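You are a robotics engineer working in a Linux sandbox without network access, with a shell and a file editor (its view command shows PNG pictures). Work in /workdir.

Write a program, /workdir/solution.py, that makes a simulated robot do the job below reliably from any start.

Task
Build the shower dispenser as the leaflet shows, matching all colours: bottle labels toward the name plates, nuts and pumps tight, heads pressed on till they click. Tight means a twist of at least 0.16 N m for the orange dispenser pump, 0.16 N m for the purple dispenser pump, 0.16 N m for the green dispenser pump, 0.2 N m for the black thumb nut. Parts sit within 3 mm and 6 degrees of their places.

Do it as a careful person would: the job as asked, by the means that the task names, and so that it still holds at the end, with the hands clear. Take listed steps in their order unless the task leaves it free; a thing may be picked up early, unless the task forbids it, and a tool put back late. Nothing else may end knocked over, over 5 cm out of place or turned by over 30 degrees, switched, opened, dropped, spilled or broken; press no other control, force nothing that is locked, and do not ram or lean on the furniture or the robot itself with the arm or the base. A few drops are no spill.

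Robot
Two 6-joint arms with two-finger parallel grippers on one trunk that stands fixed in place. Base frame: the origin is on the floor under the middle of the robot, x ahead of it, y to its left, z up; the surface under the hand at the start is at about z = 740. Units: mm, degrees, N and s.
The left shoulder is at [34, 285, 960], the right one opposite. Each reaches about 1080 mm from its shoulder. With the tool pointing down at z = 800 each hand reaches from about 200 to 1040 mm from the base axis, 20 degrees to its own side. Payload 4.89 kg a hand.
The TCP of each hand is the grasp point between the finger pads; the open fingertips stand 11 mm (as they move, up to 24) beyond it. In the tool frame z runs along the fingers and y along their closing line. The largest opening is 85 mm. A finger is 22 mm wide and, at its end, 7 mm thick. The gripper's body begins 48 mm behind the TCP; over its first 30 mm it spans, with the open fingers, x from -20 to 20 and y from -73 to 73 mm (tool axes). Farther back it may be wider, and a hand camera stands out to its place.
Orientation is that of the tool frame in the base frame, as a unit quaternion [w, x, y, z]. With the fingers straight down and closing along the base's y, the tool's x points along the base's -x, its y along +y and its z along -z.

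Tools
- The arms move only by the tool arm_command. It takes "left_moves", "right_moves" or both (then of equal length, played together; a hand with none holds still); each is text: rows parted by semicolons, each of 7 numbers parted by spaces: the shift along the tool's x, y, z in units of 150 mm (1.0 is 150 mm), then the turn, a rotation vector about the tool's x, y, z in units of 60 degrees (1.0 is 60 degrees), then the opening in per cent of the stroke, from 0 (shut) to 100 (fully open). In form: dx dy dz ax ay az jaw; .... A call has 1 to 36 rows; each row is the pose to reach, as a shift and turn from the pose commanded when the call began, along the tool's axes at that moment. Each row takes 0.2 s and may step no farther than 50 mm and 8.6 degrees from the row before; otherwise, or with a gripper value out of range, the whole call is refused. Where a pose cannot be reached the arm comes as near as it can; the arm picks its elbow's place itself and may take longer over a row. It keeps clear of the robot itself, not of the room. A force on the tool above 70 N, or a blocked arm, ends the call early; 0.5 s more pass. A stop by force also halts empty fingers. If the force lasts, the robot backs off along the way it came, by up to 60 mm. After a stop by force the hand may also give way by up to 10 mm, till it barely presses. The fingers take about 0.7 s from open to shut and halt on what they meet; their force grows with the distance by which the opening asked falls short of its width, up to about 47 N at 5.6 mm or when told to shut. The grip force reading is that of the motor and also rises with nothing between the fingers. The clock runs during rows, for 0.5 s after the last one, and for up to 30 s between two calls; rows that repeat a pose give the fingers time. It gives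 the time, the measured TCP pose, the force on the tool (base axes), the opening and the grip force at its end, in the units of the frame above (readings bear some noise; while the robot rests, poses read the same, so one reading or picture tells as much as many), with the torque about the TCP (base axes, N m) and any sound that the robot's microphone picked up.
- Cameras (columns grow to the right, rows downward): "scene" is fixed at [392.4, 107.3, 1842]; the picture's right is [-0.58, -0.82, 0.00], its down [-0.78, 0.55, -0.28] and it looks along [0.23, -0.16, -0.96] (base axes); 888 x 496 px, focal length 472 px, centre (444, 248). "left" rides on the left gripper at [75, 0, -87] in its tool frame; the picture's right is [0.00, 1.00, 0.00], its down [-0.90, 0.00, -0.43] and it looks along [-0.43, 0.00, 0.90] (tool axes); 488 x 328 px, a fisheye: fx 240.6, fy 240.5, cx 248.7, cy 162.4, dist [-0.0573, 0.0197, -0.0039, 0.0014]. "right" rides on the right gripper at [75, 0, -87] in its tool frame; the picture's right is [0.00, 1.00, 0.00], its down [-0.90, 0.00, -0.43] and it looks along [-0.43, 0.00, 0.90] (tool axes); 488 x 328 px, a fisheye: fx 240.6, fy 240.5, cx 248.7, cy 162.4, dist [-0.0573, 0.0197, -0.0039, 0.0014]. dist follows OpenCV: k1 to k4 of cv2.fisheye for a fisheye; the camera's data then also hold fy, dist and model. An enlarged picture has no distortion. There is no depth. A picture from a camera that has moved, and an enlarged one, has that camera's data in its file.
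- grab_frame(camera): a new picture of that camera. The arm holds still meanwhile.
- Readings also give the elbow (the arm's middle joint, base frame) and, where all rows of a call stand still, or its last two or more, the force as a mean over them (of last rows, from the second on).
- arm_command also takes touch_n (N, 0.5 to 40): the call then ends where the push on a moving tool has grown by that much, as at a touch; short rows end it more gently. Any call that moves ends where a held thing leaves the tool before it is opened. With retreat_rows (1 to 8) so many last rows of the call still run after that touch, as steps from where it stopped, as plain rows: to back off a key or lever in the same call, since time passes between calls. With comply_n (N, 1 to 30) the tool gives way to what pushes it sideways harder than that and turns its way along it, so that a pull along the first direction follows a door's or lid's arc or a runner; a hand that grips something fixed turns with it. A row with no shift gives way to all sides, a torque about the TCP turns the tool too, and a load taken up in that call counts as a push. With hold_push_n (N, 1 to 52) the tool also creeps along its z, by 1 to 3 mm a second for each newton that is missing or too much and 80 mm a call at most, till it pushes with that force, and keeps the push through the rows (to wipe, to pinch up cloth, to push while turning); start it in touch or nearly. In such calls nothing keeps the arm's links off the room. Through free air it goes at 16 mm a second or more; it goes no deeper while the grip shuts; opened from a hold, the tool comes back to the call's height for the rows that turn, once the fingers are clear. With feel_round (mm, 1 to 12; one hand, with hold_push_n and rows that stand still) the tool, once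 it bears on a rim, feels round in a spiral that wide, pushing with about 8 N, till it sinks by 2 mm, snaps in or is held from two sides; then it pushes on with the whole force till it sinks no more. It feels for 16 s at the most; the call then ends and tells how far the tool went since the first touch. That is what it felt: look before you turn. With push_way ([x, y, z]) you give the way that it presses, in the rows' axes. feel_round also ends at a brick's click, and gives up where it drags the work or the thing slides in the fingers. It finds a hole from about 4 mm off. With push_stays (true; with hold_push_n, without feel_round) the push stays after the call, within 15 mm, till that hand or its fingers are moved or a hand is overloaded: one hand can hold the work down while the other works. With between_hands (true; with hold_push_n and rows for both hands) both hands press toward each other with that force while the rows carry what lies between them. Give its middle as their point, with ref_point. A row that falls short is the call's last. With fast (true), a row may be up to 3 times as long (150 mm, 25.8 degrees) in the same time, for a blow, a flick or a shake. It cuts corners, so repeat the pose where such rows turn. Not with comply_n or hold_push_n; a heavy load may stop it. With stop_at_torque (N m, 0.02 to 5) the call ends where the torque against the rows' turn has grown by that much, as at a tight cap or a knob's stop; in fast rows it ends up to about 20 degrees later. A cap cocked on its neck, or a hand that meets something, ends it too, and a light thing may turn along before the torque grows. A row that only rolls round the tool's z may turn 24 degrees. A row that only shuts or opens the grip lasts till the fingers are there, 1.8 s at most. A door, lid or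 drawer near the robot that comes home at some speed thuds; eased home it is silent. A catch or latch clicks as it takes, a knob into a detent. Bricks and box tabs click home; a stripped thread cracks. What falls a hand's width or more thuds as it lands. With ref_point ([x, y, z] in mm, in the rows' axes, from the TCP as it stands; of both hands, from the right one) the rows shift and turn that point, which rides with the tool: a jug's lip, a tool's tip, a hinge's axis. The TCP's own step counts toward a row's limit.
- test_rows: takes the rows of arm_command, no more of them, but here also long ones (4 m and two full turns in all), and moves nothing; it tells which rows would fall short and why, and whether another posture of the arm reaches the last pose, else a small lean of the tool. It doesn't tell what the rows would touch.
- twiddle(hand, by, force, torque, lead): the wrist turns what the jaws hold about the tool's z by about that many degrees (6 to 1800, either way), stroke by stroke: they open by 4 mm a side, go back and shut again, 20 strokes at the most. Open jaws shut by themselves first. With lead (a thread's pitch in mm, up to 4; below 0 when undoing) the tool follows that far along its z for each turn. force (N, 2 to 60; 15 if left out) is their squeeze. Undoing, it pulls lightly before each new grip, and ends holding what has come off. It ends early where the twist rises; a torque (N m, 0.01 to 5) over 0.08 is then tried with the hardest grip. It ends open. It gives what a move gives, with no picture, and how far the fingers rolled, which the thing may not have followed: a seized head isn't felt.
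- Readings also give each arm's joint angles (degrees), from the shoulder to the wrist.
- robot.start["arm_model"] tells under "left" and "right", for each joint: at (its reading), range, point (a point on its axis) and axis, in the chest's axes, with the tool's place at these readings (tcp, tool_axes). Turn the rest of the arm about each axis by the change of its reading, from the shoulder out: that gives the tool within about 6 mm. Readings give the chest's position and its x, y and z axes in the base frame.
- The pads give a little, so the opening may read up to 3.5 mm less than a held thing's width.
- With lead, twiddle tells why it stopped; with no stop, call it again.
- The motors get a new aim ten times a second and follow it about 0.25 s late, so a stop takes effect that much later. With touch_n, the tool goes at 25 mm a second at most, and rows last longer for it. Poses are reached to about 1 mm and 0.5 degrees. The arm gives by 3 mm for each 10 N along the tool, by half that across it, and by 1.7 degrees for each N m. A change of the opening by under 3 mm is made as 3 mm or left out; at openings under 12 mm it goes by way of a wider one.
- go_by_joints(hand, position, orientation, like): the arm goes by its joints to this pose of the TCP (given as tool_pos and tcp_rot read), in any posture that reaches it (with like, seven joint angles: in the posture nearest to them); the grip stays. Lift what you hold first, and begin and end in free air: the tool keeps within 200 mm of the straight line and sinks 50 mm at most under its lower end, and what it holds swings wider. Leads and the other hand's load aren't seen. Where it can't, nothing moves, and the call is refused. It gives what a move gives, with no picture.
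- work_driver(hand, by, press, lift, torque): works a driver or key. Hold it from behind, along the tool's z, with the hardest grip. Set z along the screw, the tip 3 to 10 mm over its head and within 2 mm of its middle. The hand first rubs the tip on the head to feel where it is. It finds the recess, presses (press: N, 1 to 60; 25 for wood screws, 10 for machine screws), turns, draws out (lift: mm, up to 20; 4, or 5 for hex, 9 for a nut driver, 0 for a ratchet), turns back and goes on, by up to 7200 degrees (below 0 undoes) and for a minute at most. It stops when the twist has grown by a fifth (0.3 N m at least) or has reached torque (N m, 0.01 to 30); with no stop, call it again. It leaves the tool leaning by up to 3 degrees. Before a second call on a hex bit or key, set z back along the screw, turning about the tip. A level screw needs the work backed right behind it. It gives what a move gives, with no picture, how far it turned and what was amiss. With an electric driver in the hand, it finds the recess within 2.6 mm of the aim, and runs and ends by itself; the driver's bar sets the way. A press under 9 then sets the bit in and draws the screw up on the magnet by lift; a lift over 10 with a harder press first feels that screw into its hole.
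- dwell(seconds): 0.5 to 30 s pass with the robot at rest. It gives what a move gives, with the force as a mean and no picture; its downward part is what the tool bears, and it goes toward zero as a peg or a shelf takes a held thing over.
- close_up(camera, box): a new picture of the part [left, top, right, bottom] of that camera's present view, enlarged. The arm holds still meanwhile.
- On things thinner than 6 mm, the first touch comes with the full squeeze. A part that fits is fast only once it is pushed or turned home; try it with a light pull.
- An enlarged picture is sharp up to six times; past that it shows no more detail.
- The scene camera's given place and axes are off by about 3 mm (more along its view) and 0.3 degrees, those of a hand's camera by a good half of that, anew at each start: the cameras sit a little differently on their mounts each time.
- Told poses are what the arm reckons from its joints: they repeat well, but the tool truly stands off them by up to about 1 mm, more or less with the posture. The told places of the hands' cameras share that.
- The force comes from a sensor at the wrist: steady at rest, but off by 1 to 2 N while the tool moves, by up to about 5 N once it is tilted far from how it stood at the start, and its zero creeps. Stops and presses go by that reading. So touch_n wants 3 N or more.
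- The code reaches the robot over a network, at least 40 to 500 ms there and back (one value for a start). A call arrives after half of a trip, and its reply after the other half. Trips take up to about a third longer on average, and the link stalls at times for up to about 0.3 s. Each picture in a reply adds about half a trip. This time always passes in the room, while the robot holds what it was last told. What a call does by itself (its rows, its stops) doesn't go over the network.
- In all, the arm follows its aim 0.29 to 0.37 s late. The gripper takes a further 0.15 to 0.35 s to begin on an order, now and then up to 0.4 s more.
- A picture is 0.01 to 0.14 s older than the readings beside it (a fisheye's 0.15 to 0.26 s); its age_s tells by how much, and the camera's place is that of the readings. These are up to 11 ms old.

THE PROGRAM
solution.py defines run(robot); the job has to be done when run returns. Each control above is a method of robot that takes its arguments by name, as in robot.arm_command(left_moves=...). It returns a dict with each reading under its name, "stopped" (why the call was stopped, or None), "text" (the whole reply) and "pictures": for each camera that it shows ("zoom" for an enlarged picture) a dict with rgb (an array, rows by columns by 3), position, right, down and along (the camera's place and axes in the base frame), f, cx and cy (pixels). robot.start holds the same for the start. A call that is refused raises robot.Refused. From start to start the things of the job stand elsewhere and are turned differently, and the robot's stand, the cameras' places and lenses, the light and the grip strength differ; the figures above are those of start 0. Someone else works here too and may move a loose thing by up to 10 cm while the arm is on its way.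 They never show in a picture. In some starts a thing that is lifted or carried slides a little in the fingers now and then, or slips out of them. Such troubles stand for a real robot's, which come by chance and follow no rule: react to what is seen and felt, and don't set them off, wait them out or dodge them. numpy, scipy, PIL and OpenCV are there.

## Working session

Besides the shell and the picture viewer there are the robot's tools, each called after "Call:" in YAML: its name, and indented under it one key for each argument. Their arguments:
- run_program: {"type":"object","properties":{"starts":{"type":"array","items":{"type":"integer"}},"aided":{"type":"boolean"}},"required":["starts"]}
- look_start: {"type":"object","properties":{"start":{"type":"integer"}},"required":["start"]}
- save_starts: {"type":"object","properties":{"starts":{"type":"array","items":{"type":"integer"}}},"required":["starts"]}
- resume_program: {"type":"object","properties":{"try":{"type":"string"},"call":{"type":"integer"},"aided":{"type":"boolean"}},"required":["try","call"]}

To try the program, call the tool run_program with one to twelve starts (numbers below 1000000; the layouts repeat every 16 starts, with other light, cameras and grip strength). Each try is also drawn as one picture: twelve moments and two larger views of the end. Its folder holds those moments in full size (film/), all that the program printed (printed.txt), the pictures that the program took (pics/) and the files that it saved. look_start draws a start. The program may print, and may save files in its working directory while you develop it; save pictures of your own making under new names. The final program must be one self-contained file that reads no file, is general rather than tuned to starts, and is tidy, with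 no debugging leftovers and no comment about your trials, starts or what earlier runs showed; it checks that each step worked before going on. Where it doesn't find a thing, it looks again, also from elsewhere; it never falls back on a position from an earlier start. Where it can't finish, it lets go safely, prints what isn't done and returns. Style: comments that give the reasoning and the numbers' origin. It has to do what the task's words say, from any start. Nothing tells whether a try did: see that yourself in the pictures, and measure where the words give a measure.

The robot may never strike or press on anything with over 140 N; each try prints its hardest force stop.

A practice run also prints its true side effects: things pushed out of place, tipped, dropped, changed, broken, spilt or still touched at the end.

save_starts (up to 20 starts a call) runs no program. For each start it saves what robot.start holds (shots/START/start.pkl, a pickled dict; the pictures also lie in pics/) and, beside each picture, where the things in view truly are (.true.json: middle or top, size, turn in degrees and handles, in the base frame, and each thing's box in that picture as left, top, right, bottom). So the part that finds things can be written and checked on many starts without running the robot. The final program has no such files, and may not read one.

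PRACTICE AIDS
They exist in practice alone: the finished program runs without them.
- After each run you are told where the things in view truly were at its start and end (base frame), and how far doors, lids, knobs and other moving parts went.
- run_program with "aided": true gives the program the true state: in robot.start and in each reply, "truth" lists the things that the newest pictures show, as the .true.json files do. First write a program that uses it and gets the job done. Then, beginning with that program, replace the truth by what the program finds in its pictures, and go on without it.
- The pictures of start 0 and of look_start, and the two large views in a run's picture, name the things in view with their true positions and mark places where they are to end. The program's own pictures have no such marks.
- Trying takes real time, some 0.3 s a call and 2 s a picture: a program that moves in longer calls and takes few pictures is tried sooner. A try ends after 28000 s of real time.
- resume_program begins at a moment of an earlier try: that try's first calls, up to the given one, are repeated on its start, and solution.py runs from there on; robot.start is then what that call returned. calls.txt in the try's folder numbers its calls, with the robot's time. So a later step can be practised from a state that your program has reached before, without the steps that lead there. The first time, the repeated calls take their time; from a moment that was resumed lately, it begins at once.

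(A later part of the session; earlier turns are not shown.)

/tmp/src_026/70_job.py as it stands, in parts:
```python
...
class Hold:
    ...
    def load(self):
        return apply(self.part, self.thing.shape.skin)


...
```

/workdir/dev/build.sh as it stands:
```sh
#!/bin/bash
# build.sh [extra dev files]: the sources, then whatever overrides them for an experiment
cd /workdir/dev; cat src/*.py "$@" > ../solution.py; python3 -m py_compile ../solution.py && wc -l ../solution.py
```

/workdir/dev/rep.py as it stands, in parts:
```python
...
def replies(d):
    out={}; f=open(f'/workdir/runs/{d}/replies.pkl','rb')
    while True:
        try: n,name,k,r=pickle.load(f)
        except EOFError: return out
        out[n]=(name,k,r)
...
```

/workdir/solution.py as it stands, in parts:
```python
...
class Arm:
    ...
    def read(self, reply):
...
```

```bash
cd /workdir/dev; cat src/40_recognise.py
```

```text
# ---------------------------------------------------------------------------------------------
# Telling how a part lies
# ---------------------------------------------------------------------------------------------

def attitudes(shape):
    """A spread of the ways in which a part can stand, lean or lie."""
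    spins = range(0, 360, 45) if shape is HEAD else (0,)
    if shape is BOTTLE:
        standing = [turn(a * Z) for a in range(0, 90, 15)]
    else:
        standing = [turn(a * Z) @ turn(tilt * Y) for a in spins for tilt in (0, 180)]
    tilts = {NUT: (20, 40, 60, 90, 135), HEAD: (45, 90)}.get(shape, (90,))
    step = 45 if shape is HEAD else 15
    return standing + [turn(a * Z) @ turn(tilt * Y) @ turn(spin * Z)
                       for a in range(0, 360, step) for tilt in tilts for spin in spins]


def crossing(views, pixels):
    """The point nearest to the rays through these pixels."""
    across = [np.eye(3) - np.outer(ray, ray) for ray in map(unit, map(View.ray, views, pixels))]
    return np.linalg.solve(sum(across), sum(a @ view.eye for a, view in zip(across, views)))


def patch_near(view, colour, point, size):
    """The patch of a colour at a point, with the pieces that a label or a gleam has cut off."""
    scale, uv = float(view.scale(point)), view.project(point)
    painted = (view.paint(colour, scale) > 0.5) & ~view.hidden(point)
    pieces = [b for b in blobs(painted, scale) if norm(b[0] - uv) < size * scale]
    if not pieces:
        return None
    main = max(pieces, key=lambda b: b[1] / (1 + (norm(b[0] - uv) / (0.5 * size * scale)) ** 2))[2]
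    near = cv2.dilate(main.astype(np.uint8), disc(6 * scale)) > 0
    return np.any([mask for _, _, mask in pieces if (mask & near).any()], axis=0)


CLOSING_IN = (3, 3, 2, 2, 1.5, 1.2, 1, 1)  # how far off, in mm, edges are sought in each round


def resting(shape, R, point, level):
    """The pose in which a shape, turned by R, rests on a level with its middle over a point."""
    return pose((*(point - R @ shape.bulk)[:2], level - (shape.points @ R[2]).min()), R)


def plain_to_see(thing, views):
    """Whether a thing's edges, and its colour if it has one, show where they should.

    Right fits have a support of 0.55 to 0.85 in each view. Print and clutter give as much at
    times, but not the colour; that may in turn be lost to a gleam in one of the views.
    """
    supports = [s for s in (support(thing, [view]) for view in views) if s > 0] or [0]
    if min(supports) < 0.42 or np.mean(supports) < 0.5:
        return False
    paints = [paint_on(thing, view) for view in views] if thing.colour else [1]
    return np.mean([p for p in paints if p is not None] or [0]) > 0.45


def relief(things, near, reach):
    """A function that gives the height of the things' top under points near a point."""
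    cells = near * (1, 1, 0) + lattice((reach, reach, 0), 1.5)
    eye = vec(*near[:2], 1e5)  # so far up that its rays fall straight
    things = [t for t in things if Obstacles([t]).gaps(near[None], 2 * reach)[0] < 2 * reach]
    shares = np.min([t.entry(eye, cells - eye) for t in things] + [np.ones(len(cells))], axis=0)
    heights = (eye[2] * (1 - shares)).reshape(round(len(cells) ** 0.5), -1).astype(np.float32)
    return lambda points: cv2.remap(heights, ((points[..., :2] - cells[0, :2]) / 1.5).astype(np.float32), None,
                                    cv2.INTER_NEAREST, borderMode=cv2.BORDER_REPLICATE)


def ways_to_lie(shape, near, things, step):
    """How a spacer or the bar can lie on and against things: (attitude, places of its middle).

    For each heading and place, it leans the way that lets its middle come lowest.
    """
    height_under = relief(things, near, 45 + shape.radius)
    spots = near * (1, 1, 0) + lattice((45, 45, 0), step)
    if shape is BAR:
        points = lattice((1, 13, 0), 1) * (20, 9, 0) - 4 * Z
        leans = [turn(pitch * X) @ turn(roll * Y) for pitch in (0, 3, -3, 7, -7, 13, -13, 20, -20, 28, -28)
                 for roll in (0, 15, -15, 33, -33, 52, -52, 75, -75)]
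    else:
        points = np.vstack([ring(15, z, count=12)[:, 0] for z in np.linspace(-47.5, 47.5, 20)])
        leans = [turn((90 + side * pitch) * X) for pitch in (0, *range(4, 40, 4), 45, 52, 60, 70) for side in (1, -1)]
        yield np.eye(3), spots + np.outer(height_under((spots[:, None] + points[:12])).max(1) + 47.5, Z)
    for yaw in range(0, 180, 3 if shape is BAR else 5):
        attitudes = [turn(yaw * Z) @ lean for lean in leans]
        levels = np.array([(height_under(spots[:, None] + points @ R.T) - points @ R[2]).max(1) for R in attitudes])
        for k in np.unique(levels.argmin(0)):
            yield attitudes[k], (spots + np.outer(levels[k], Z))[levels.argmin(0) == k]


def gleam_on(thing, view):
    """How much brighter a thing is than what lies close round it."""
    inside = view.draw([thing])
    around = view.draw([thing], 5 * view.scale(thing.middle)) & ~inside
    return view.light[inside].mean() - view.light[around].mean() if inside.any() and around.any() else 0.0


def recognise_metal(shape, views, near, things, hint):
    """Bare metal mirrors what is round it, so its edges have to tell where it is.

    A gleam or a shadow can pass for an edge. A fit that is misled by one tends to hover or to
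    sink into something, or it leaves part of the gleam outside.
    """
    step, bare, obstacles = 4.0 if shape is BAR else 2.5, [view.behind([]) for view in views], Obstacles(things)

    def in_sight(guess):
        return sum(len(edges(guess, v)[0]) for v in views) / max(sum(len(edges(guess, v)[0]) for v in bare), 1)

    def merit(guess):
        gap = obstacles.gaps(apply(guess.T, shape.skin), 5.0).min()
        gleam = np.mean([gleam_on(guess, view) for view in views])
        return support(guess, views) + gleam + 0.3 * in_sight(guess) + 0.5 * overlap(guess, *hint) - 0.04 * abs(gap)

    slid = [best_shift(Thing(shape, pose(near - R @ shape.bulk, R)), bare, places - near, step)
            for R, places in ways_to_lie(shape, near, things, step)]
    slid.sort(key=lambda s: -s[1] - 0.4 * overlap(s[0], *hint))
    guesses = [fit(guess, views, ways, step * vec(1, 0.8, 0.6, 0.5, 0.4, 0.3))
               for guess, _ in slid[:25] for ways in (ON_TABLE, FREE)]
    guesses = [g for g in guesses if in_sight(g) > 0.5 and overlap(g, *hint) > 0.12 and plain_to_see(g, views)]
    return max(guesses, key=merit, default=None)


def recognise(shape, colour, views, near, things, hint=None):
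    """The pose of a part near a point, from two or more views, or None.

    things are what it may lie on, the board and the table first. A hint is further views, and
    a patch in each that the part should cover; without one, too much would pass for bare metal.
    """
    if colour is None:
        return hint and recognise_metal(shape, views, near, things, hint)
    levels = [t.points[:, 2].max() for t in things[:2]]
    patches = [patch_near(view, colour, near, shape.radius + 25) for view in views]
    if any(patch is None for patch in patches):
        return None
    middle = crossing(views, [np.argwhere(p).mean(0)[::-1] for p in patches])
    guesses = [Thing(shape, pose(middle - R @ shape.bulk, R), colour) for R in attitudes(shape)]
    if colour in COLOURS:
        guesses.sort(key=lambda guess: -overlap(guess, views, patches))
        wide = 0.15 * shape.radius + 2
        guesses = [fit(g, views, FREE, wide * vec(1, 1, 0.7, 0.5), rough=True) for g in guesses[:16]]
    else:  # a black part's patch takes in its shadow, so go by the edges alone
        flat = [Thing(shape, resting(shape, turn(tilt * Y), middle, level), colour)
                for tilt in (0, 180) for level in levels]
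        slid = [slide(g, views, (4.5, 4.5, 9), 1.5) for g in guesses]
        slid += [slide(g, views, (12, 12, 0), 1.0) for g in flat]
        guesses = [guess for guess, _ in sorted(slid, key=lambda s: -s[1])[:16]]
    guesses = [fit(guess, views, FREE, CLOSING_IN) for guess in guesses]
    guesses = [g for g in guesses if g.points[:, 2].min() > min(levels) - 4 and plain_to_see(g, views)
               and overlap(g, views, patches) > (0.55 if colour in COLOURS else 0.3)]
    return max(guesses, key=lambda g: support(g, views) + 0.2 * overlap(g, views, patches), default=None)


def ways_to_slip(thing, T, pads):
    """How a thing can move between the pads of a tool at T: it slides along the tool's x and z
    and swings about its y, and a head may spin about its own axis."""
    turns = [(T[:3, 1], pads)] + [(thing.T[:3, 2], thing.T[:3, 3])] * (thing.shape is HEAD)
    return np.array([(*T[:3, 0], 0, 0, 0), (*T[:3, 2], 0, 0, 0)]
                    + [(*np.cross(axis, thing.middle - pivot), *axis) for axis, pivot in turns]).T


def after_slip(thing, views, T, pads):
    """A held thing where it now is. One camera tells depth poorly, so a slip has to fit clearly
    better than none, the more so the farther it goes, and it can't go upward."""
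    ways = ways_to_slip(thing, T, pads)
    starts = [(dx, dz, swung, 0) for dx in (0, -4, 4) for dz in (0, 4, 8, 13) for swung in (0, -7, 7, -15, 15)]
    if thing.shape is HEAD:
        starts += [(0, dz, 0, spun) for dz in (0, 4) for spun in (-30, -20, -10, 10, 20, 30)]
    seen = []
    for dx, dz, *angles in starts:
        twist = ways @ vec(dx, dz, *np.radians(angles))[:ways.shape[1]]
        guess = thing.at(moved(thing.T, twist, thing.middle))
        for free in [ways] + [ways[:, 2:]] * (dx == dz == 0):
            seen.append(fit(guess, views, free, (3, 2, 1.5, 1, 1, 0.8)))

    def merit(guess):
        slid = apply(guess.T @ inverse(thing.T), pads) - pads
        return support(guess, views) - 0.065 - 0.008 * norm(slid) - 0.1 * max(0, slid[2] - 1)

    best = max(seen, key=merit)
    return best if merit(best) > support(thing, views) else thing


def paint_on(thing, view):
    """How much of the thing's colour shows where it should be; None if that place is hidden."""
    body = Thing(Shape(thing.shape.blocks[:1]), thing.T)
    drawn = view.draw([body])
    seen = drawn & ~view.hidden(thing.middle)
    if not view.holds(view.project(body.middle), 20) or seen.sum() <= 0.5 * drawn.sum():
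        return None
    return float(view.paint(thing.colour, float(view.scale(thing.middle)))[seen].mean())


def nut_likeness(view, mask, point):
    """Above 0 for a dark patch that could be a nut: solid, and sharp-edged unlike a shadow."""
    scale = float(view.scale(point))
    solid = cv2.morphologyEx(mask.astype(np.uint8), cv2.MORPH_OPEN, disc(10 * scale)) > 0
    if not 150 < solid.sum() / scale ** 2 < 1600:
        return 0.0
    middle = view.on_level(np.argwhere(solid).mean(0)[::-1], point[2])
    lying = [np.eye(3)] + [turn(a * Z) @ turn(80 * Y) for a in range(0, 360, 30)]
    sharpness = max(slide(Thing(NUT, pose(middle - R @ NUT.bulk, R)), [view], (5, 5, 0), 1.0)[1] for R in lying)
    return 100 * (sharpness - 0.4)


def label_signs(bottle, views):
    """For each of a bottle's four sides, the jump in colour at the upper and lower edges of
    where a label would be (79 and 28 mm up); None for a side that is not in sight."""
    signs = []
    for quarter in range(4):
        side, jumps = bottle.T @ upright((0, 0, 0), 90 * quarter), []
        for view, (on, off) in itertools.product(views, ((75, 84), (33, 22))):
            on, off = (apply(side, [(22, y, z) for y in range(-14, 15, 2)]) for z in (on, off))
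            seen = view.shows(on) & view.shows(off)
            if unit(view.eye - on[7]) @ side[:3, 0] > 0.2 and seen.sum() > 7:
                on, off = (sample(view.chroma, view.project(p[seen])[None])[0] for p in (on, off))
                jumps.append(np.median(np.linalg.norm(on - off, axis=1)))
        signs.append(float(np.mean(jumps)) if len(jumps) > 1 else None)
    return signs


def plate_colours(bracket, view):
    """The colours of the name plates, bay by bay."""
    shares = {}
    for y, colour in itertools.product(BAY_Y, COLOURS):
        points = apply(bracket.T, [(-30, y + dy, z) for dy in range(-22, 23, 2) for z in (9, 11, 13, 15, 17)])
        shares[y, colour] = sample(view.paint(colour, 1.0), view.project(points)[None]).mean()
    return max(itertools.permutations(COLOURS), key=lambda order: sum(shares[key] for key in zip(BAY_Y, order)))


def find_board(views, level):
    """The board's pose from wide views: an oblong of its size that is less red than the table
    round it, with the bright bar and bracket on it."""
    cell, yaws, scores = 5.0, range(-16, 17, 2), 0
    x, y = np.meshgrid(np.arange(200, 1150, cell), np.arange(-800, 800, cell), indexing="ij")
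    offsets = np.stack(np.meshgrid(np.arange(-330, 331, cell), np.arange(-470, 471, cell), indexing="ij"), -1)

    def rise(image, yaw, middle, half):
        beyond = (np.abs(offsets @ turn(yaw * Z)[:2, :2] - middle[:2]) - half).max(2)
        outside, inside = (beyond > 0) & (beyond < 25), (beyond < 0) & (beyond > -25)
        return cv2.filter2D(image, -1, (inside / inside.sum() - outside / outside.sum()).astype(np.float32))

    for view in views:
        uv = view.project(np.stack([x, y, np.full_like(x, level)], -1))
        red, light = sample(view.chroma[..., 0], uv), sample(view.light, uv)
        red = np.clip(red - np.percentile(red, 60), -0.2, 0.0)
        light = np.clip(light - cv2.medianBlur((light * 40).astype(np.uint8), 31) / np.float32(40), 0.0, 0.4)
        scores += np.array([0.2 * (rise(light, yaw, BAR_AT, (20, 118)) + rise(light, yaw, BRACKET_AT, (30, 118)))
                            - rise(red, yaw, np.zeros(3), BOARD_HALF) for yaw in yaws])
    k, i, j = np.unravel_index(scores.argmax(), scores.shape)
    if scores.max() < 0.05 * len(views):
        raise Trouble("the parts board is not to be seen")
    return fit(Thing(BOARD, upright((x[i, j], y[i, j], level), yaws[k])), views, ON_TABLE, (12, 9, 6, 5)).T


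def find_leaflet(views, board):
    """The room that the leaflet takes up, behind the board."""
    guesses = [Thing(LEAFLET, board @ upright((260, 0, -BOARD_THICK), yaw) @ pose(R=LEAFLET_LEAN))
               for yaw in range(-20, 21, 4)]
    card = max((slide(guess, views, (90, 180, 0), 6) for guess in guesses), key=lambda s: s[1])[0]
    return Thing(LEAFLET_ROOM, fit(card, views, ON_TABLE, (12, 9, 6, 5)).T)
```

```bash
cd /workdir/dev; cat src/50_plan.py
```

```text
# ---------------------------------------------------------------------------------------------
# Planning grips and ways
# ---------------------------------------------------------------------------------------------

def cheapest(options, *stages, patience=60):
    """Best-first search over (cost, option) pairs.

    Each stage turns an option into further pairs, whose costs add up. Gives the cheapest option
    that passes all stages, or None; the last stage, the slow one, is tried only so often.
    """
    order = itertools.count()
    heap = [(cost, next(order), 0, option) for cost, option in options]
    heapq.heapify(heap)
    while heap:
        cost, _, level, option = heapq.heappop(heap)
        if level == len(stages):
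            return option
        patience -= level == len(stages) - 1
        if patience < 0:
            break
        for extra, refined in stages[level](option):
            heapq.heappush(heap, (cost + extra, next(order), level + 1, refined))
    return None


class Obstacles:
    """The blocks of many things, stacked so that all are tested at once."""

    def __init__(self, things):
        pairs = [(thing.T, block) for thing in things for block in thing.shape.blocks]
        self.R = np.array([T[:3, :3] for T, _ in pairs])
        self.centre = np.array([apply(T, block.centre) for T, block in pairs])
        self.half = np.array([block.half for _, block in pairs])
        self.radius = np.array([block.radius for _, block in pairs])
        self.extent = (np.abs(self.R) @ self.half[..., None])[..., 0]

    def gaps(self, points, horizon=35.0):
        """Each point's distance from the nearest block, up to the horizon."""
        near = np.all((self.centre + self.extent > points.min(0) - horizon)
                      & (self.centre - self.extent < points.max(0) + horizon), axis=1)
        local = (points - self.centre[near, None]) @ self.R[near]
        return box_distance(local, self.half[near, None], self.radius[near, None]).min(0, initial=horizon)

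    def hand_gap(self, T, opening):
        points, padding = hand_skin(round(opening))
        return (self.gaps(apply(T, points)) - padding).min()

    def arm_gap(self, arm, T):
        """The arm's joint housings are about 120 mm across."""
        balls = arm.solve(T).balls
        return -np.inf if balls is None else self.gaps(balls, 95.0).min() - 60


@functools.lru_cache(None)
def hand_skin(opening):
    """Points on the gripper, and how much each is padded for the coarser spacing farther back."""
    fingers = finger_blocks(opening)
    groups = [(skin(fingers[0::3], 6), 0), (skin(fingers[1::3], 8), 1),
              (skin(fingers[2::3], 12), 2), (skin(HAND_BODY, 18), 5)]
    return np.vstack([p for p, _ in groups]), np.concatenate([np.full(len(p), pad) for p, pad in groups])


def route(arm, obstacles, floor, start, end, openings, load=None):
    """A clear way, straight up, across and straight down, as (cost, its three corners) or None.

    openings are those on the way up and after it; load holds points of what the hand carries,
    in the tool frame. The way across keeps 150 mm over the floor where the arm can: that clears
    a bottle which someone has put elsewhere.
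    """
    body = hand_skin(round(openings[1]))[0]
    body = body if load is None else np.vstack([body, load])

    def gap(T, opening=openings[1], loaded=load is not None):
        carried = obstacles.gaps(apply(T, load)).min() if loaded else np.inf
        return min(obstacles.hand_gap(T, opening), obstacles.arm_gap(arm, T), carried)

    def rises(low, high, opening):
        least = min(gap(low, opening, False) - 0.5, 0.5)
        poses = np.linspace(low, high, int((high - low)[2, 3] / 15) + 2)
        return all(gap(T, opening, False) > least for T in poses)

    best = None
    for level in (150, 170, 200, 240, 290, 135, 110, 85, 60):
        a, b = (shifted(T, max(0, floor + level - apply(T, body)[:, 2].min()) * Z) for T in (start, end))
        lifts = arm.solve(a).spare > min(0.8, arm.solve(start).spare - 0.1)
        if not (lifts and arm.reaches(b) and gap(b) > 10):
            continue
        needed = np.clip(gap(a) - 1, 2, 10)  # a hand that starts in a tight spot has to get out
        across = gap(a) > needed and arm.line(a, b, 25, 12, spare=0.5)
        if not across:
            continue
        least = min(gap(T) for T in [a] + across)
        cost = 2 * max(0, 25 - least) + 0.1 * max(0, 150 - level)
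        if (least > needed and (best is None or cost < best[0])
                and rises(start, a, openings[0]) and rises(end, b, openings[1])):
            best = cost, (a, b, end)
            if least > 25:
                break
    return best


# Where the pads may bear on each part: the middle of a line along an axis, half of that line's
# length, the width there, the closing direction, how far that may be turned about the axis, a
# cost, that axis, and how far under the width the opening may read.
# A bottle's flat faces square it to the hand, so they come before its neck. A head that lies on
# its side can only be stood up by its back and the tip of its nozzle.
Pinch = collections.namedtuple("Pinch", "point span width across play cost axis give", defaults=(Z, 4.0))
PINCHES = {
    BOTTLE: [Pinch(vec(0, 0, 78), 12, 44, X, 0, 0), Pinch(vec(0, 0, 78), 12, 44, Y, 0, 0),
             Pinch(vec(0, 0, 109), 10, 22.5, X, 90, 12)],
    SPACER: [Pinch(vec(0, 0, 84), 10, 15, X, 90, 0)],
    BAR: [Pinch(vec(0, 0, 4), 4, 40, X, 0, 0)],
    NUT: [Pinch(vec(0, 0, 9), 5, 26, X, 90, 0)],
    PUMP: [Pinch(vec(0, 0, 9.5), 7, 33, X, 90, 0)],
    HEAD: [Pinch(vec(0, 0, 9.5), 7, 21, Y, 22, 0), Pinch(vec(7.1, 0, 15), 3, 35.3, X, 18, 25)],
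}
# How low the fingertips may be on a part that is fitted, in its own frame. They clear the
# bottles' shoulders under the bar, and the bar under the nuts and pumps, by 3 mm and more.
LOWEST_TIP = {BAR: 0.5, PUMP: 3.5}

# G is the tool's pose in the part's frame, up the part's direction that is to be on top when it
# is put down, and back how far the tool retreats along its z to get clear of the part.
Grip = collections.namedtuple("Grip", "G width give up back")
UPRIGHT, ON_ITS_SIDE, AS_IT_LIES = range(3)  # how a part is put down


def long_axis(shape):
    return Y if shape is BAR else Z


def rough_pinches(thing):
    """Wherever two flat pads would hold a thing as it lies, if it may settle between them."""
    points, up = skin(thing.shape.blocks, 2), thing.T[2, :3]
    boxy = thing.shape in (BAR, BOTTLE)  # these squeeze out of a grip on their corners
    level = [turn(a * Z) @ X @ thing.T[:3, :3] for a in range(0, 180, 15) if not boxy]
    square = [X, Y, Z, unit(np.cross(up, long_axis(thing.shape)))]
    for across in level + [v for v in square if abs(v @ up) < 0.7 < norm(v)]:
        along = unit(np.cross(up, across))
        for offset in range(-60, 61, 12):
            band = points[abs((points - thing.shape.bulk) @ along - offset) < 11]
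            if len(band) > 50:
                depths = band @ across
                a, b = (band[abs(depths - end) < 0.8].mean(0) for end in (depths.min(), depths.max()))
                width, skew = np.ptp(depths), norm(np.cross(b - a, across))
                if 7 < width < 65 and skew < min(0.3 * width, 7):  # within the pads' friction
                    yield Pinch((a + b) / 2, 3, width, across, 0, 2 * skew + abs(offset) / 4,
                                np.cross(across, along), width - 3)


def closing_directions(thing, pinch):
    """Directions, in the thing's frame, along which the pads may close on a pinch."""
    up, beside = thing.T[2, :3], np.cross(pinch.axis, pinch.across)
    level = heading((up @ beside, -up @ pinch.across)) if abs(up @ pinch.axis) < 0.998 else 0
    best = np.clip(wrap(level, 180), -pinch.play, pinch.play)
    spins = {best, 0} | {a for a in best + np.arange(-165, 180, 15) if -pinch.play <= a <= pinch.play}
    return [(sign * turn(a * pinch.axis) @ pinch.across, a) for a in spins for sign in (1, -1)]


def grips(thing, obstacles, pinches, leans, lay):
    """(cost, grip) pairs for a thing, with the tool at these angles to the pinches' axes.

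    For each way to turn the tool, it is shifted till the pads cover most of the pinch while
    the fingertips stay off the table, here and where the thing is put down.
    """
    depth, aside = (a.ravel() for a in np.meshgrid((15, 11, 8, 6, 4.5, 3, 1.5, 0), (0, 3, -3, 6, -6, 9, -9)))
    for pinch in pinches:
        along = np.linspace(-pinch.span, pinch.span, 9)
        corners = np.array([(x, s * (pinch.width / 2 + y), 0) for x in (-11, 11) for y in (0, 14) for s in (1, -1)])
        for (closing, spin), lean in itertools.product(closing_directions(thing, pinch), leans):
            approach = turn(lean * closing) @ -pinch.axis
            R = np.array([np.cross(closing, approach), closing, approach]).T
            side = np.cross(closing, Z)
            up = {UPRIGHT: Z, ON_ITS_SIDE: side * np.sign(-approach @ side), AS_IT_LIES: thing.T[2, :3]}[lay]
            steepness = np.degrees(np.arccos(np.clip([-approach @ thing.T[2, :3], -approach @ up], -1, 1)))
            if steepness.max() > (91 if thing.shape is BOTTLE else 68):
                continue
            tips = pinch.point + depth[:, None] * approach + aside[:, None] * R[:, 0]
            inside = np.minimum(depth[:, None] - along * (approach @ pinch.axis),
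                                11 - abs(along * (R[:, 0] @ pinch.axis) - aside[:, None]))
            cover = ramp(inside, 0, 4).mean(1)
            ends = tips[:, None] + corners @ R.T
            here = obstacles.gaps(apply(thing.T, ends).reshape(-1, 3)).reshape(len(tips), -1).min(1)
            sole = (thing.shape.points @ up).min() + 3
            there = 3 + (ends @ up).min(1) - (LOWEST_TIP.get(thing.shape, sole) if lay == UPRIGHT else sole)
            spare = np.minimum(here, there)
            cost = (30 * (1 - cover) + 8 * np.maximum(3 - spare, 0) + 0.4 * abs(aside) - 0.1 * depth
                    + np.where((cover < 0.35) | (spare < 1.2), np.inf, 0))
            if np.isfinite(cost.min()):
                G = pose(tips[cost.argmin()] - tip_reach(pinch.width) * approach, R)
                local = apply(inverse(G), thing.shape.points)
                back = min(tip_reach(pinch.width) - local[:, 2].min() + 15, 75)
                skew = 0.2 * abs(spin) if pinch.play < 90 else 0
                yield (cost.min() + pinch.cost + skew + (steepness ** 2).sum() / 150 + 6 * (lean != 0),
                       Grip(G, pinch.width, pinch.give, up, back))


def backed_off(T, by):
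    return shifted(T, -by * T[:3, 2])


# goal is the part's pose when it is let go, opening the one with which the fingers go round it.
Plan = collections.namedtuple("Plan", "arm thing grip opening goal")
LET_GO = 9.0  # how much wider than a part the fingers open to leave it


def plan_move(arms, ground, others, floor, options, goals):
    """The best way to move a thing, or None.

    options are (cost, (thing, grip)) pairs; goals gives (cost, pose) pairs for a grip.
    Room to the side is worth a cost; the fingertips are meant to come close to the ground.
    """
    room, everything, ground = Obstacles(others), Obstacles(ground + others), Obstacles(ground)

    def crowding(arm, T, grip, opening):
        """The cost of gripping or letting go at T; infinite if the hand has no room."""
        ready = backed_off(T, grip.back)
        if not (arm.reaches(T) and arm.reaches(ready)):
            return np.inf
        stances = ((T, grip.width), (T, opening), ((T + ready) / 2, opening), (ready, opening))
        gap = min(room.hand_gap(*stance) for stance in stances)
        if (min(gap, ground.hand_gap(T, grip.width), ground.hand_gap(T, opening)) < 1
                or min(everything.arm_gap(arm, T), everything.arm_gap(arm, ready)) < 12):
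            return np.inf
        return (3 * max(0, 9 - gap) + abs(arm.solve(T).roll) / 30 + norm(T[:3, 3] - arm.shoulder) / 30
                + arm.dislike(T))

    def take(option):
        thing, grip = option
        T = thing.T @ grip.G
        if Obstacles([thing]).hand_gap(T, grip.width + 6) > 0:
            for arm in arms:
                cost, opening = min((crowding(arm, T, grip, grip.width + spare) + extra, grip.width + spare)
                                    for spare, extra in ((16, 0), (9, 8)))
                if np.isfinite(cost):
                    yield cost, Plan(arm, thing, grip, opening, None)

    def put(plan):
        for cost, goal in goals(plan.grip):
            cost += crowding(plan.arm, goal @ plan.grip.G, plan.grip, plan.grip.width + LET_GO)
            if np.isfinite(cost):
                yield cost + norm(turn_of(goal[:3, :3] @ plan.thing.T[:3, :3].T)) / 40, plan._replace(goal=goal)

    def carry(plan):
        arm, thing, grip, opening, goal = plan
        load = apply(inverse(grip.G), thing.shape.skin)
        way = route(arm, everything, floor, thing.T @ grip.G, goal @ grip.G, [grip.width] * 2, load)
        ready = backed_off(thing.T @ grip.G, grip.back)
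        if way and route(arm, everything, floor, ready, ready, [opening] * 2):
            yield way[0], plan

    return cheapest(options, take, put, carry, patience=1200)


# T is the tool's pose with its shut fingertips behind a thing, way the shift that follows.
Shove = collections.namedtuple("Shove", "arm T way")


def plan_shove(arms, ground, others, floor, thing):
    """How shut fingertips can push a thing to where it has more room, or None.

    It only keeps its course if it is pushed lengthwise, with the flat back of a finger.
    """
    room, everything, itself = Obstacles(others), Obstacles(ground + others), Obstacles([thing])
    body, course = apply(thing.T, skin(thing.shape.blocks, 3)), heading(thing.T[:3, :3] @ long_axis(thing.shape))
    tips = np.array([(x, y, tip_reach(0)) for x in (-11, 11) for y in (-8, 8)])

    def openness(shift):
        return room.gaps(vec(*thing.middle[:2], floor + 60)[None] + shift, 110.0)[0]

    def ways():
        for ahead in (turn(a * Z) @ X for a in (course, course + 180)):
            front = body[body @ ahead > (body @ ahead).max() - 25]
            for length in range(5, 165, 5):
                beyond = vec(*thing.middle[:2], floor - 30) + (length + 50) * ahead
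                if room.gaps(front + length * ahead).min() < -1.5 or everything.gaps(beyond[None])[0] > 0:
                    break
                if length % 20 == 0 and openness(length * ahead) > openness(0) + 5:
                    yield 0.1 * length - openness(length * ahead), length * ahead

    def stances(way):
        ahead, beside = unit(way), unit(np.cross(Z, way))
        rear = body[body @ ahead < (body @ ahead).min() + 2].mean(0)
        for yaw, lean, aside in itertools.product((90, -90), (0, 15, -15, 35, -35, 55, -55), (0, 7, -7)):
            R = tool_down(rear, heading(way) + yaw, lean * ahead)[:3, :3]
            lowest = tips[tips @ R[2] < (tips @ R[2]).min() + 0.5].mean(0)
            for height in (rear[2] - 2, floor + 2.5):  # low is better: what leans may sink on the way
                T = pose(vec(*rear[:2], height) - 20 * ahead + aside * beside - R @ lowest, R)
                cost = 0.3 * abs(lean) + abs(aside) + 3 * (height - floor)
                yield cost, Shove(None, T, way + 12 * ahead)  # a fingertip is 8 mm thick

    def has_room(shove):
        end = shifted(shove.T, shove.way)
        entry = [backed_off(shove.T, back) for back in (0, 15, 30, 50)]
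        path = [*entry, *np.linspace(shove.T, end, 9), *(backed_off(end, back) for back in (25, 50))]
        if all(itself.hand_gap(T, 0) > 2 for T in entry) and all(everything.hand_gap(T, 0) > 1.5 for T in path):
            for arm in arms:
                if all(arm.reaches(T) and everything.arm_gap(arm, T) > 12 for T in path):
                    yield norm(thing.middle - arm.shoulder) / 30 + arm.dislike(shove.T), shove._replace(arm=arm)

    def has_route(shove):
        ready = [backed_off(T, 50) for T in (shove.T, shifted(shove.T, shove.way))]
        if all(route(shove.arm, everything, floor, T, T, [0, 0]) for T in ready):
            yield 0, shove

    return cheapest(ways(), stances, has_room, has_route)
```

```bash
cd /workdir/dev; ./build.sh; python3 -m pyflakes ../solution.py 2>&1 | head; awk 'length>116{print FILENAME": "FNR": "length}' src/*.py
python3 - <<'E'
import ast,re,collections
src=open('/workdir/solution.py').read()
tree=ast.parse(src)
names=set()
for n in ast.walk(tree):
    if isinstance(n,(ast.FunctionDef,ast.ClassDef)): names.add(n.name)
    if isinstance(n,ast.Name) and isinstance(n.ctx,ast.Store): names.add(n.id)
    if isinstance(n,ast.Attribute) and isinstance(n.ctx,ast.Store): names.add(n.attr)
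    if isinstance(n,ast.arg): names.add(n.arg)
loads=collections.Counter()
for n in ast.walk(tree):
    if isinstance(n,ast.Name) and isinstance(n.ctx,ast.Load): loads[n.id]+=1
    if isinstance(n,ast.Attribute) and isinstance(n.ctx,ast.Load): loads[n.attr]+=1
print('never read:',sorted(n for n in names if not loads[n]))
# unused locals/args per function
for f in ast.walk(tree):
    if isinstance(f,ast.FunctionDef):
        st={n.id for n in ast.walk(f) if isinstance(n,ast.Name) and isinstance(n.ctx,ast.Store)}|{a.arg for a in f.args.args}
        ld={n.id for n in ast.walk(f) if isinstance(n,ast.Name) and isinstance(n.ctx,ast.Load)}
        u=st-ld-{'_','self'}
        if u: print(f.name,u)
E
```

```text
2369 ../solution.py
python3.13: No module named pyflakes
src/20_arm.py: 162: 118
src/30_view.py: 151: 120
src/40_recognise.py: 81: 118
src/60_bench.py: 226: 118
src/60_bench.py: 260: 118
src/60_bench.py: 296: 119
src/60_bench.py: 382: 118
src/70_job.py: 42: 117
src/70_job.py: 332: 117
src/70_job.py: 412: 117
src/70_job.py: 463: 117
src/70_job.py: 468: 117
never read: ['_', '__init__', 'run']
```

```bash
cd /workdir/runs; python3 - <<'E'
import pickle,glob
for d in sorted(glob.glob('026_*')):
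    f=open(d+'/replies.pkl','rb'); rows=[]
    while True:
        try: rows.append(pickle.load(f))
        except EOFError: break
    last_tw=[n for n,name,k,r in rows if name=='twiddle' and isinstance(r,dict) and 'rose to the torque' in r['text']]
    out=[]
    for col in ('orange','purple','green'):
        seq=[(n,t['yaw']) for n,name,k,r in rows if isinstance(r,dict) and n>max(last_tw) for t in (r.get('truth') or []) if t['name']==f'{col} dispenser pump']
        ys=[y for _,y in seq]; out.append(f'{col[:3]} {min(ys)}..{max(ys)}')
    tq=[round(abs(r[k['hand']+'_ft_torque'][2]),2) for n,name,k,r in rows if n in last_tw]
    print(d,len(last_tw),out)
print([l for l in rows[last_tw[0]][3]['text'].split('\n') if 'joint' not in l][:30])
E
cat 026_start107/printed.txt | tail -5; ls 026_start107 | grep -v -e case_ -e state_
```

```text
026_start101 5 ['ora -67.0..-66.0', 'pur -93.0..-93.0', 'gre -64.0..-63.0']
026_start104 5 ['ora -53.0..-52.0', 'pur -82.0..-80.0', 'gre -83.0..-82.0']
026_start107 5 ['ora -55.0..-54.0', 'pur -93.0..-92.0', 'gre -72.0..-71.0']
026_start112 5 ['ora -78.0..-77.0', 'pur -97.0..-96.0', 'gre -78.0..-78.0']
026_start113 5 ['ora -51.0..-49.0', 'pur -64.0..-62.0', 'gre -116.0..-115.0']
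026_start114 5 ['ora -58.0..-57.0', 'pur -60.0..-58.0', 'gre -53.0..-53.0']
026_start118 5 ['ora -52.0..-52.0', 'pur -67.0..-66.0', 'gre -59.0..-58.0']
026_start121 5 ['ora -39.0..-38.0', 'pur -90.0..-89.0', 'gre -56.0..-56.0']
026_start125 5 ['ora -25.0..-24.0', 'pur -17.0..-16.0', 'gre -65.0..-64.0']
026_start126 5 ['ora -33.0..-32.0', 'pur -64.0..-63.0', 'gre -61.0..-61.0']
026_start127 5 ['ora -48.0..-47.0', 'pur -81.0..-81.0', 'gre -58.0..-56.0']
026_start99 5 ['ora -48.0..-48.0', 'pur -63.0..-62.0', 'gre -83.0..-83.0']
['clock: 927.4', 'left_tool_pos: [680.4, 163.6, 884.7]', 'left_tcp_rot: [0.002, 0.111, 0.994, -0.003]', 'left_ft_force: [0.2, -0.2, 0.3]', 'left_mean force: [0.33, -0.4, 0.52]', 'left_ft_torque: [0.04, 0.01, 0.0]', 'left_gripper_width: 36.0', 'left_finger_force: 0.1', 'left_elbow: [272.9, 371.9, 1325.0]', 'right_tool_pos: [328.8, -368.8, 1099.3]', 'right_tcp_rot: [-0.001, 0.001, 1.0, 0.001]', 'right_ft_force: [0.0, 0.1, 0.2]', 'right_mean force: [0.05, 0.1, 0.32]', 'right_ft_torque: [-0.03, 0.02, 0.02]', 'right_gripper_width: 85.2', 'right_finger_force: 0.1', 'right_elbow: [-176.1, -333.9, 1303.1]', 'chest position: [-0.1, 0.0, 960.0]', 'chest axes: [[1.0, 0.0, 0.0], [0.0, 1.0, 0.0], [0.0, 0.0, 1.0]]', 'fingers rolled: 199.0', 'strokes: 4', 'stopped: the twist at the wrist rose to the torque asked for']
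orange bottle: the left arm did not arrive: stopped in row 5 (left hand): the held thing left the tool; the commanded pose is now the measured one
purple head: it stands -0.0 mm high, turned by -15 and tilted by 0 degrees
The dispenser is built.
clock 1857.4 calls 600
calls.txt
dev.txt
film
film.png
pics
printed.txt
replies.pkl
solution.py
```

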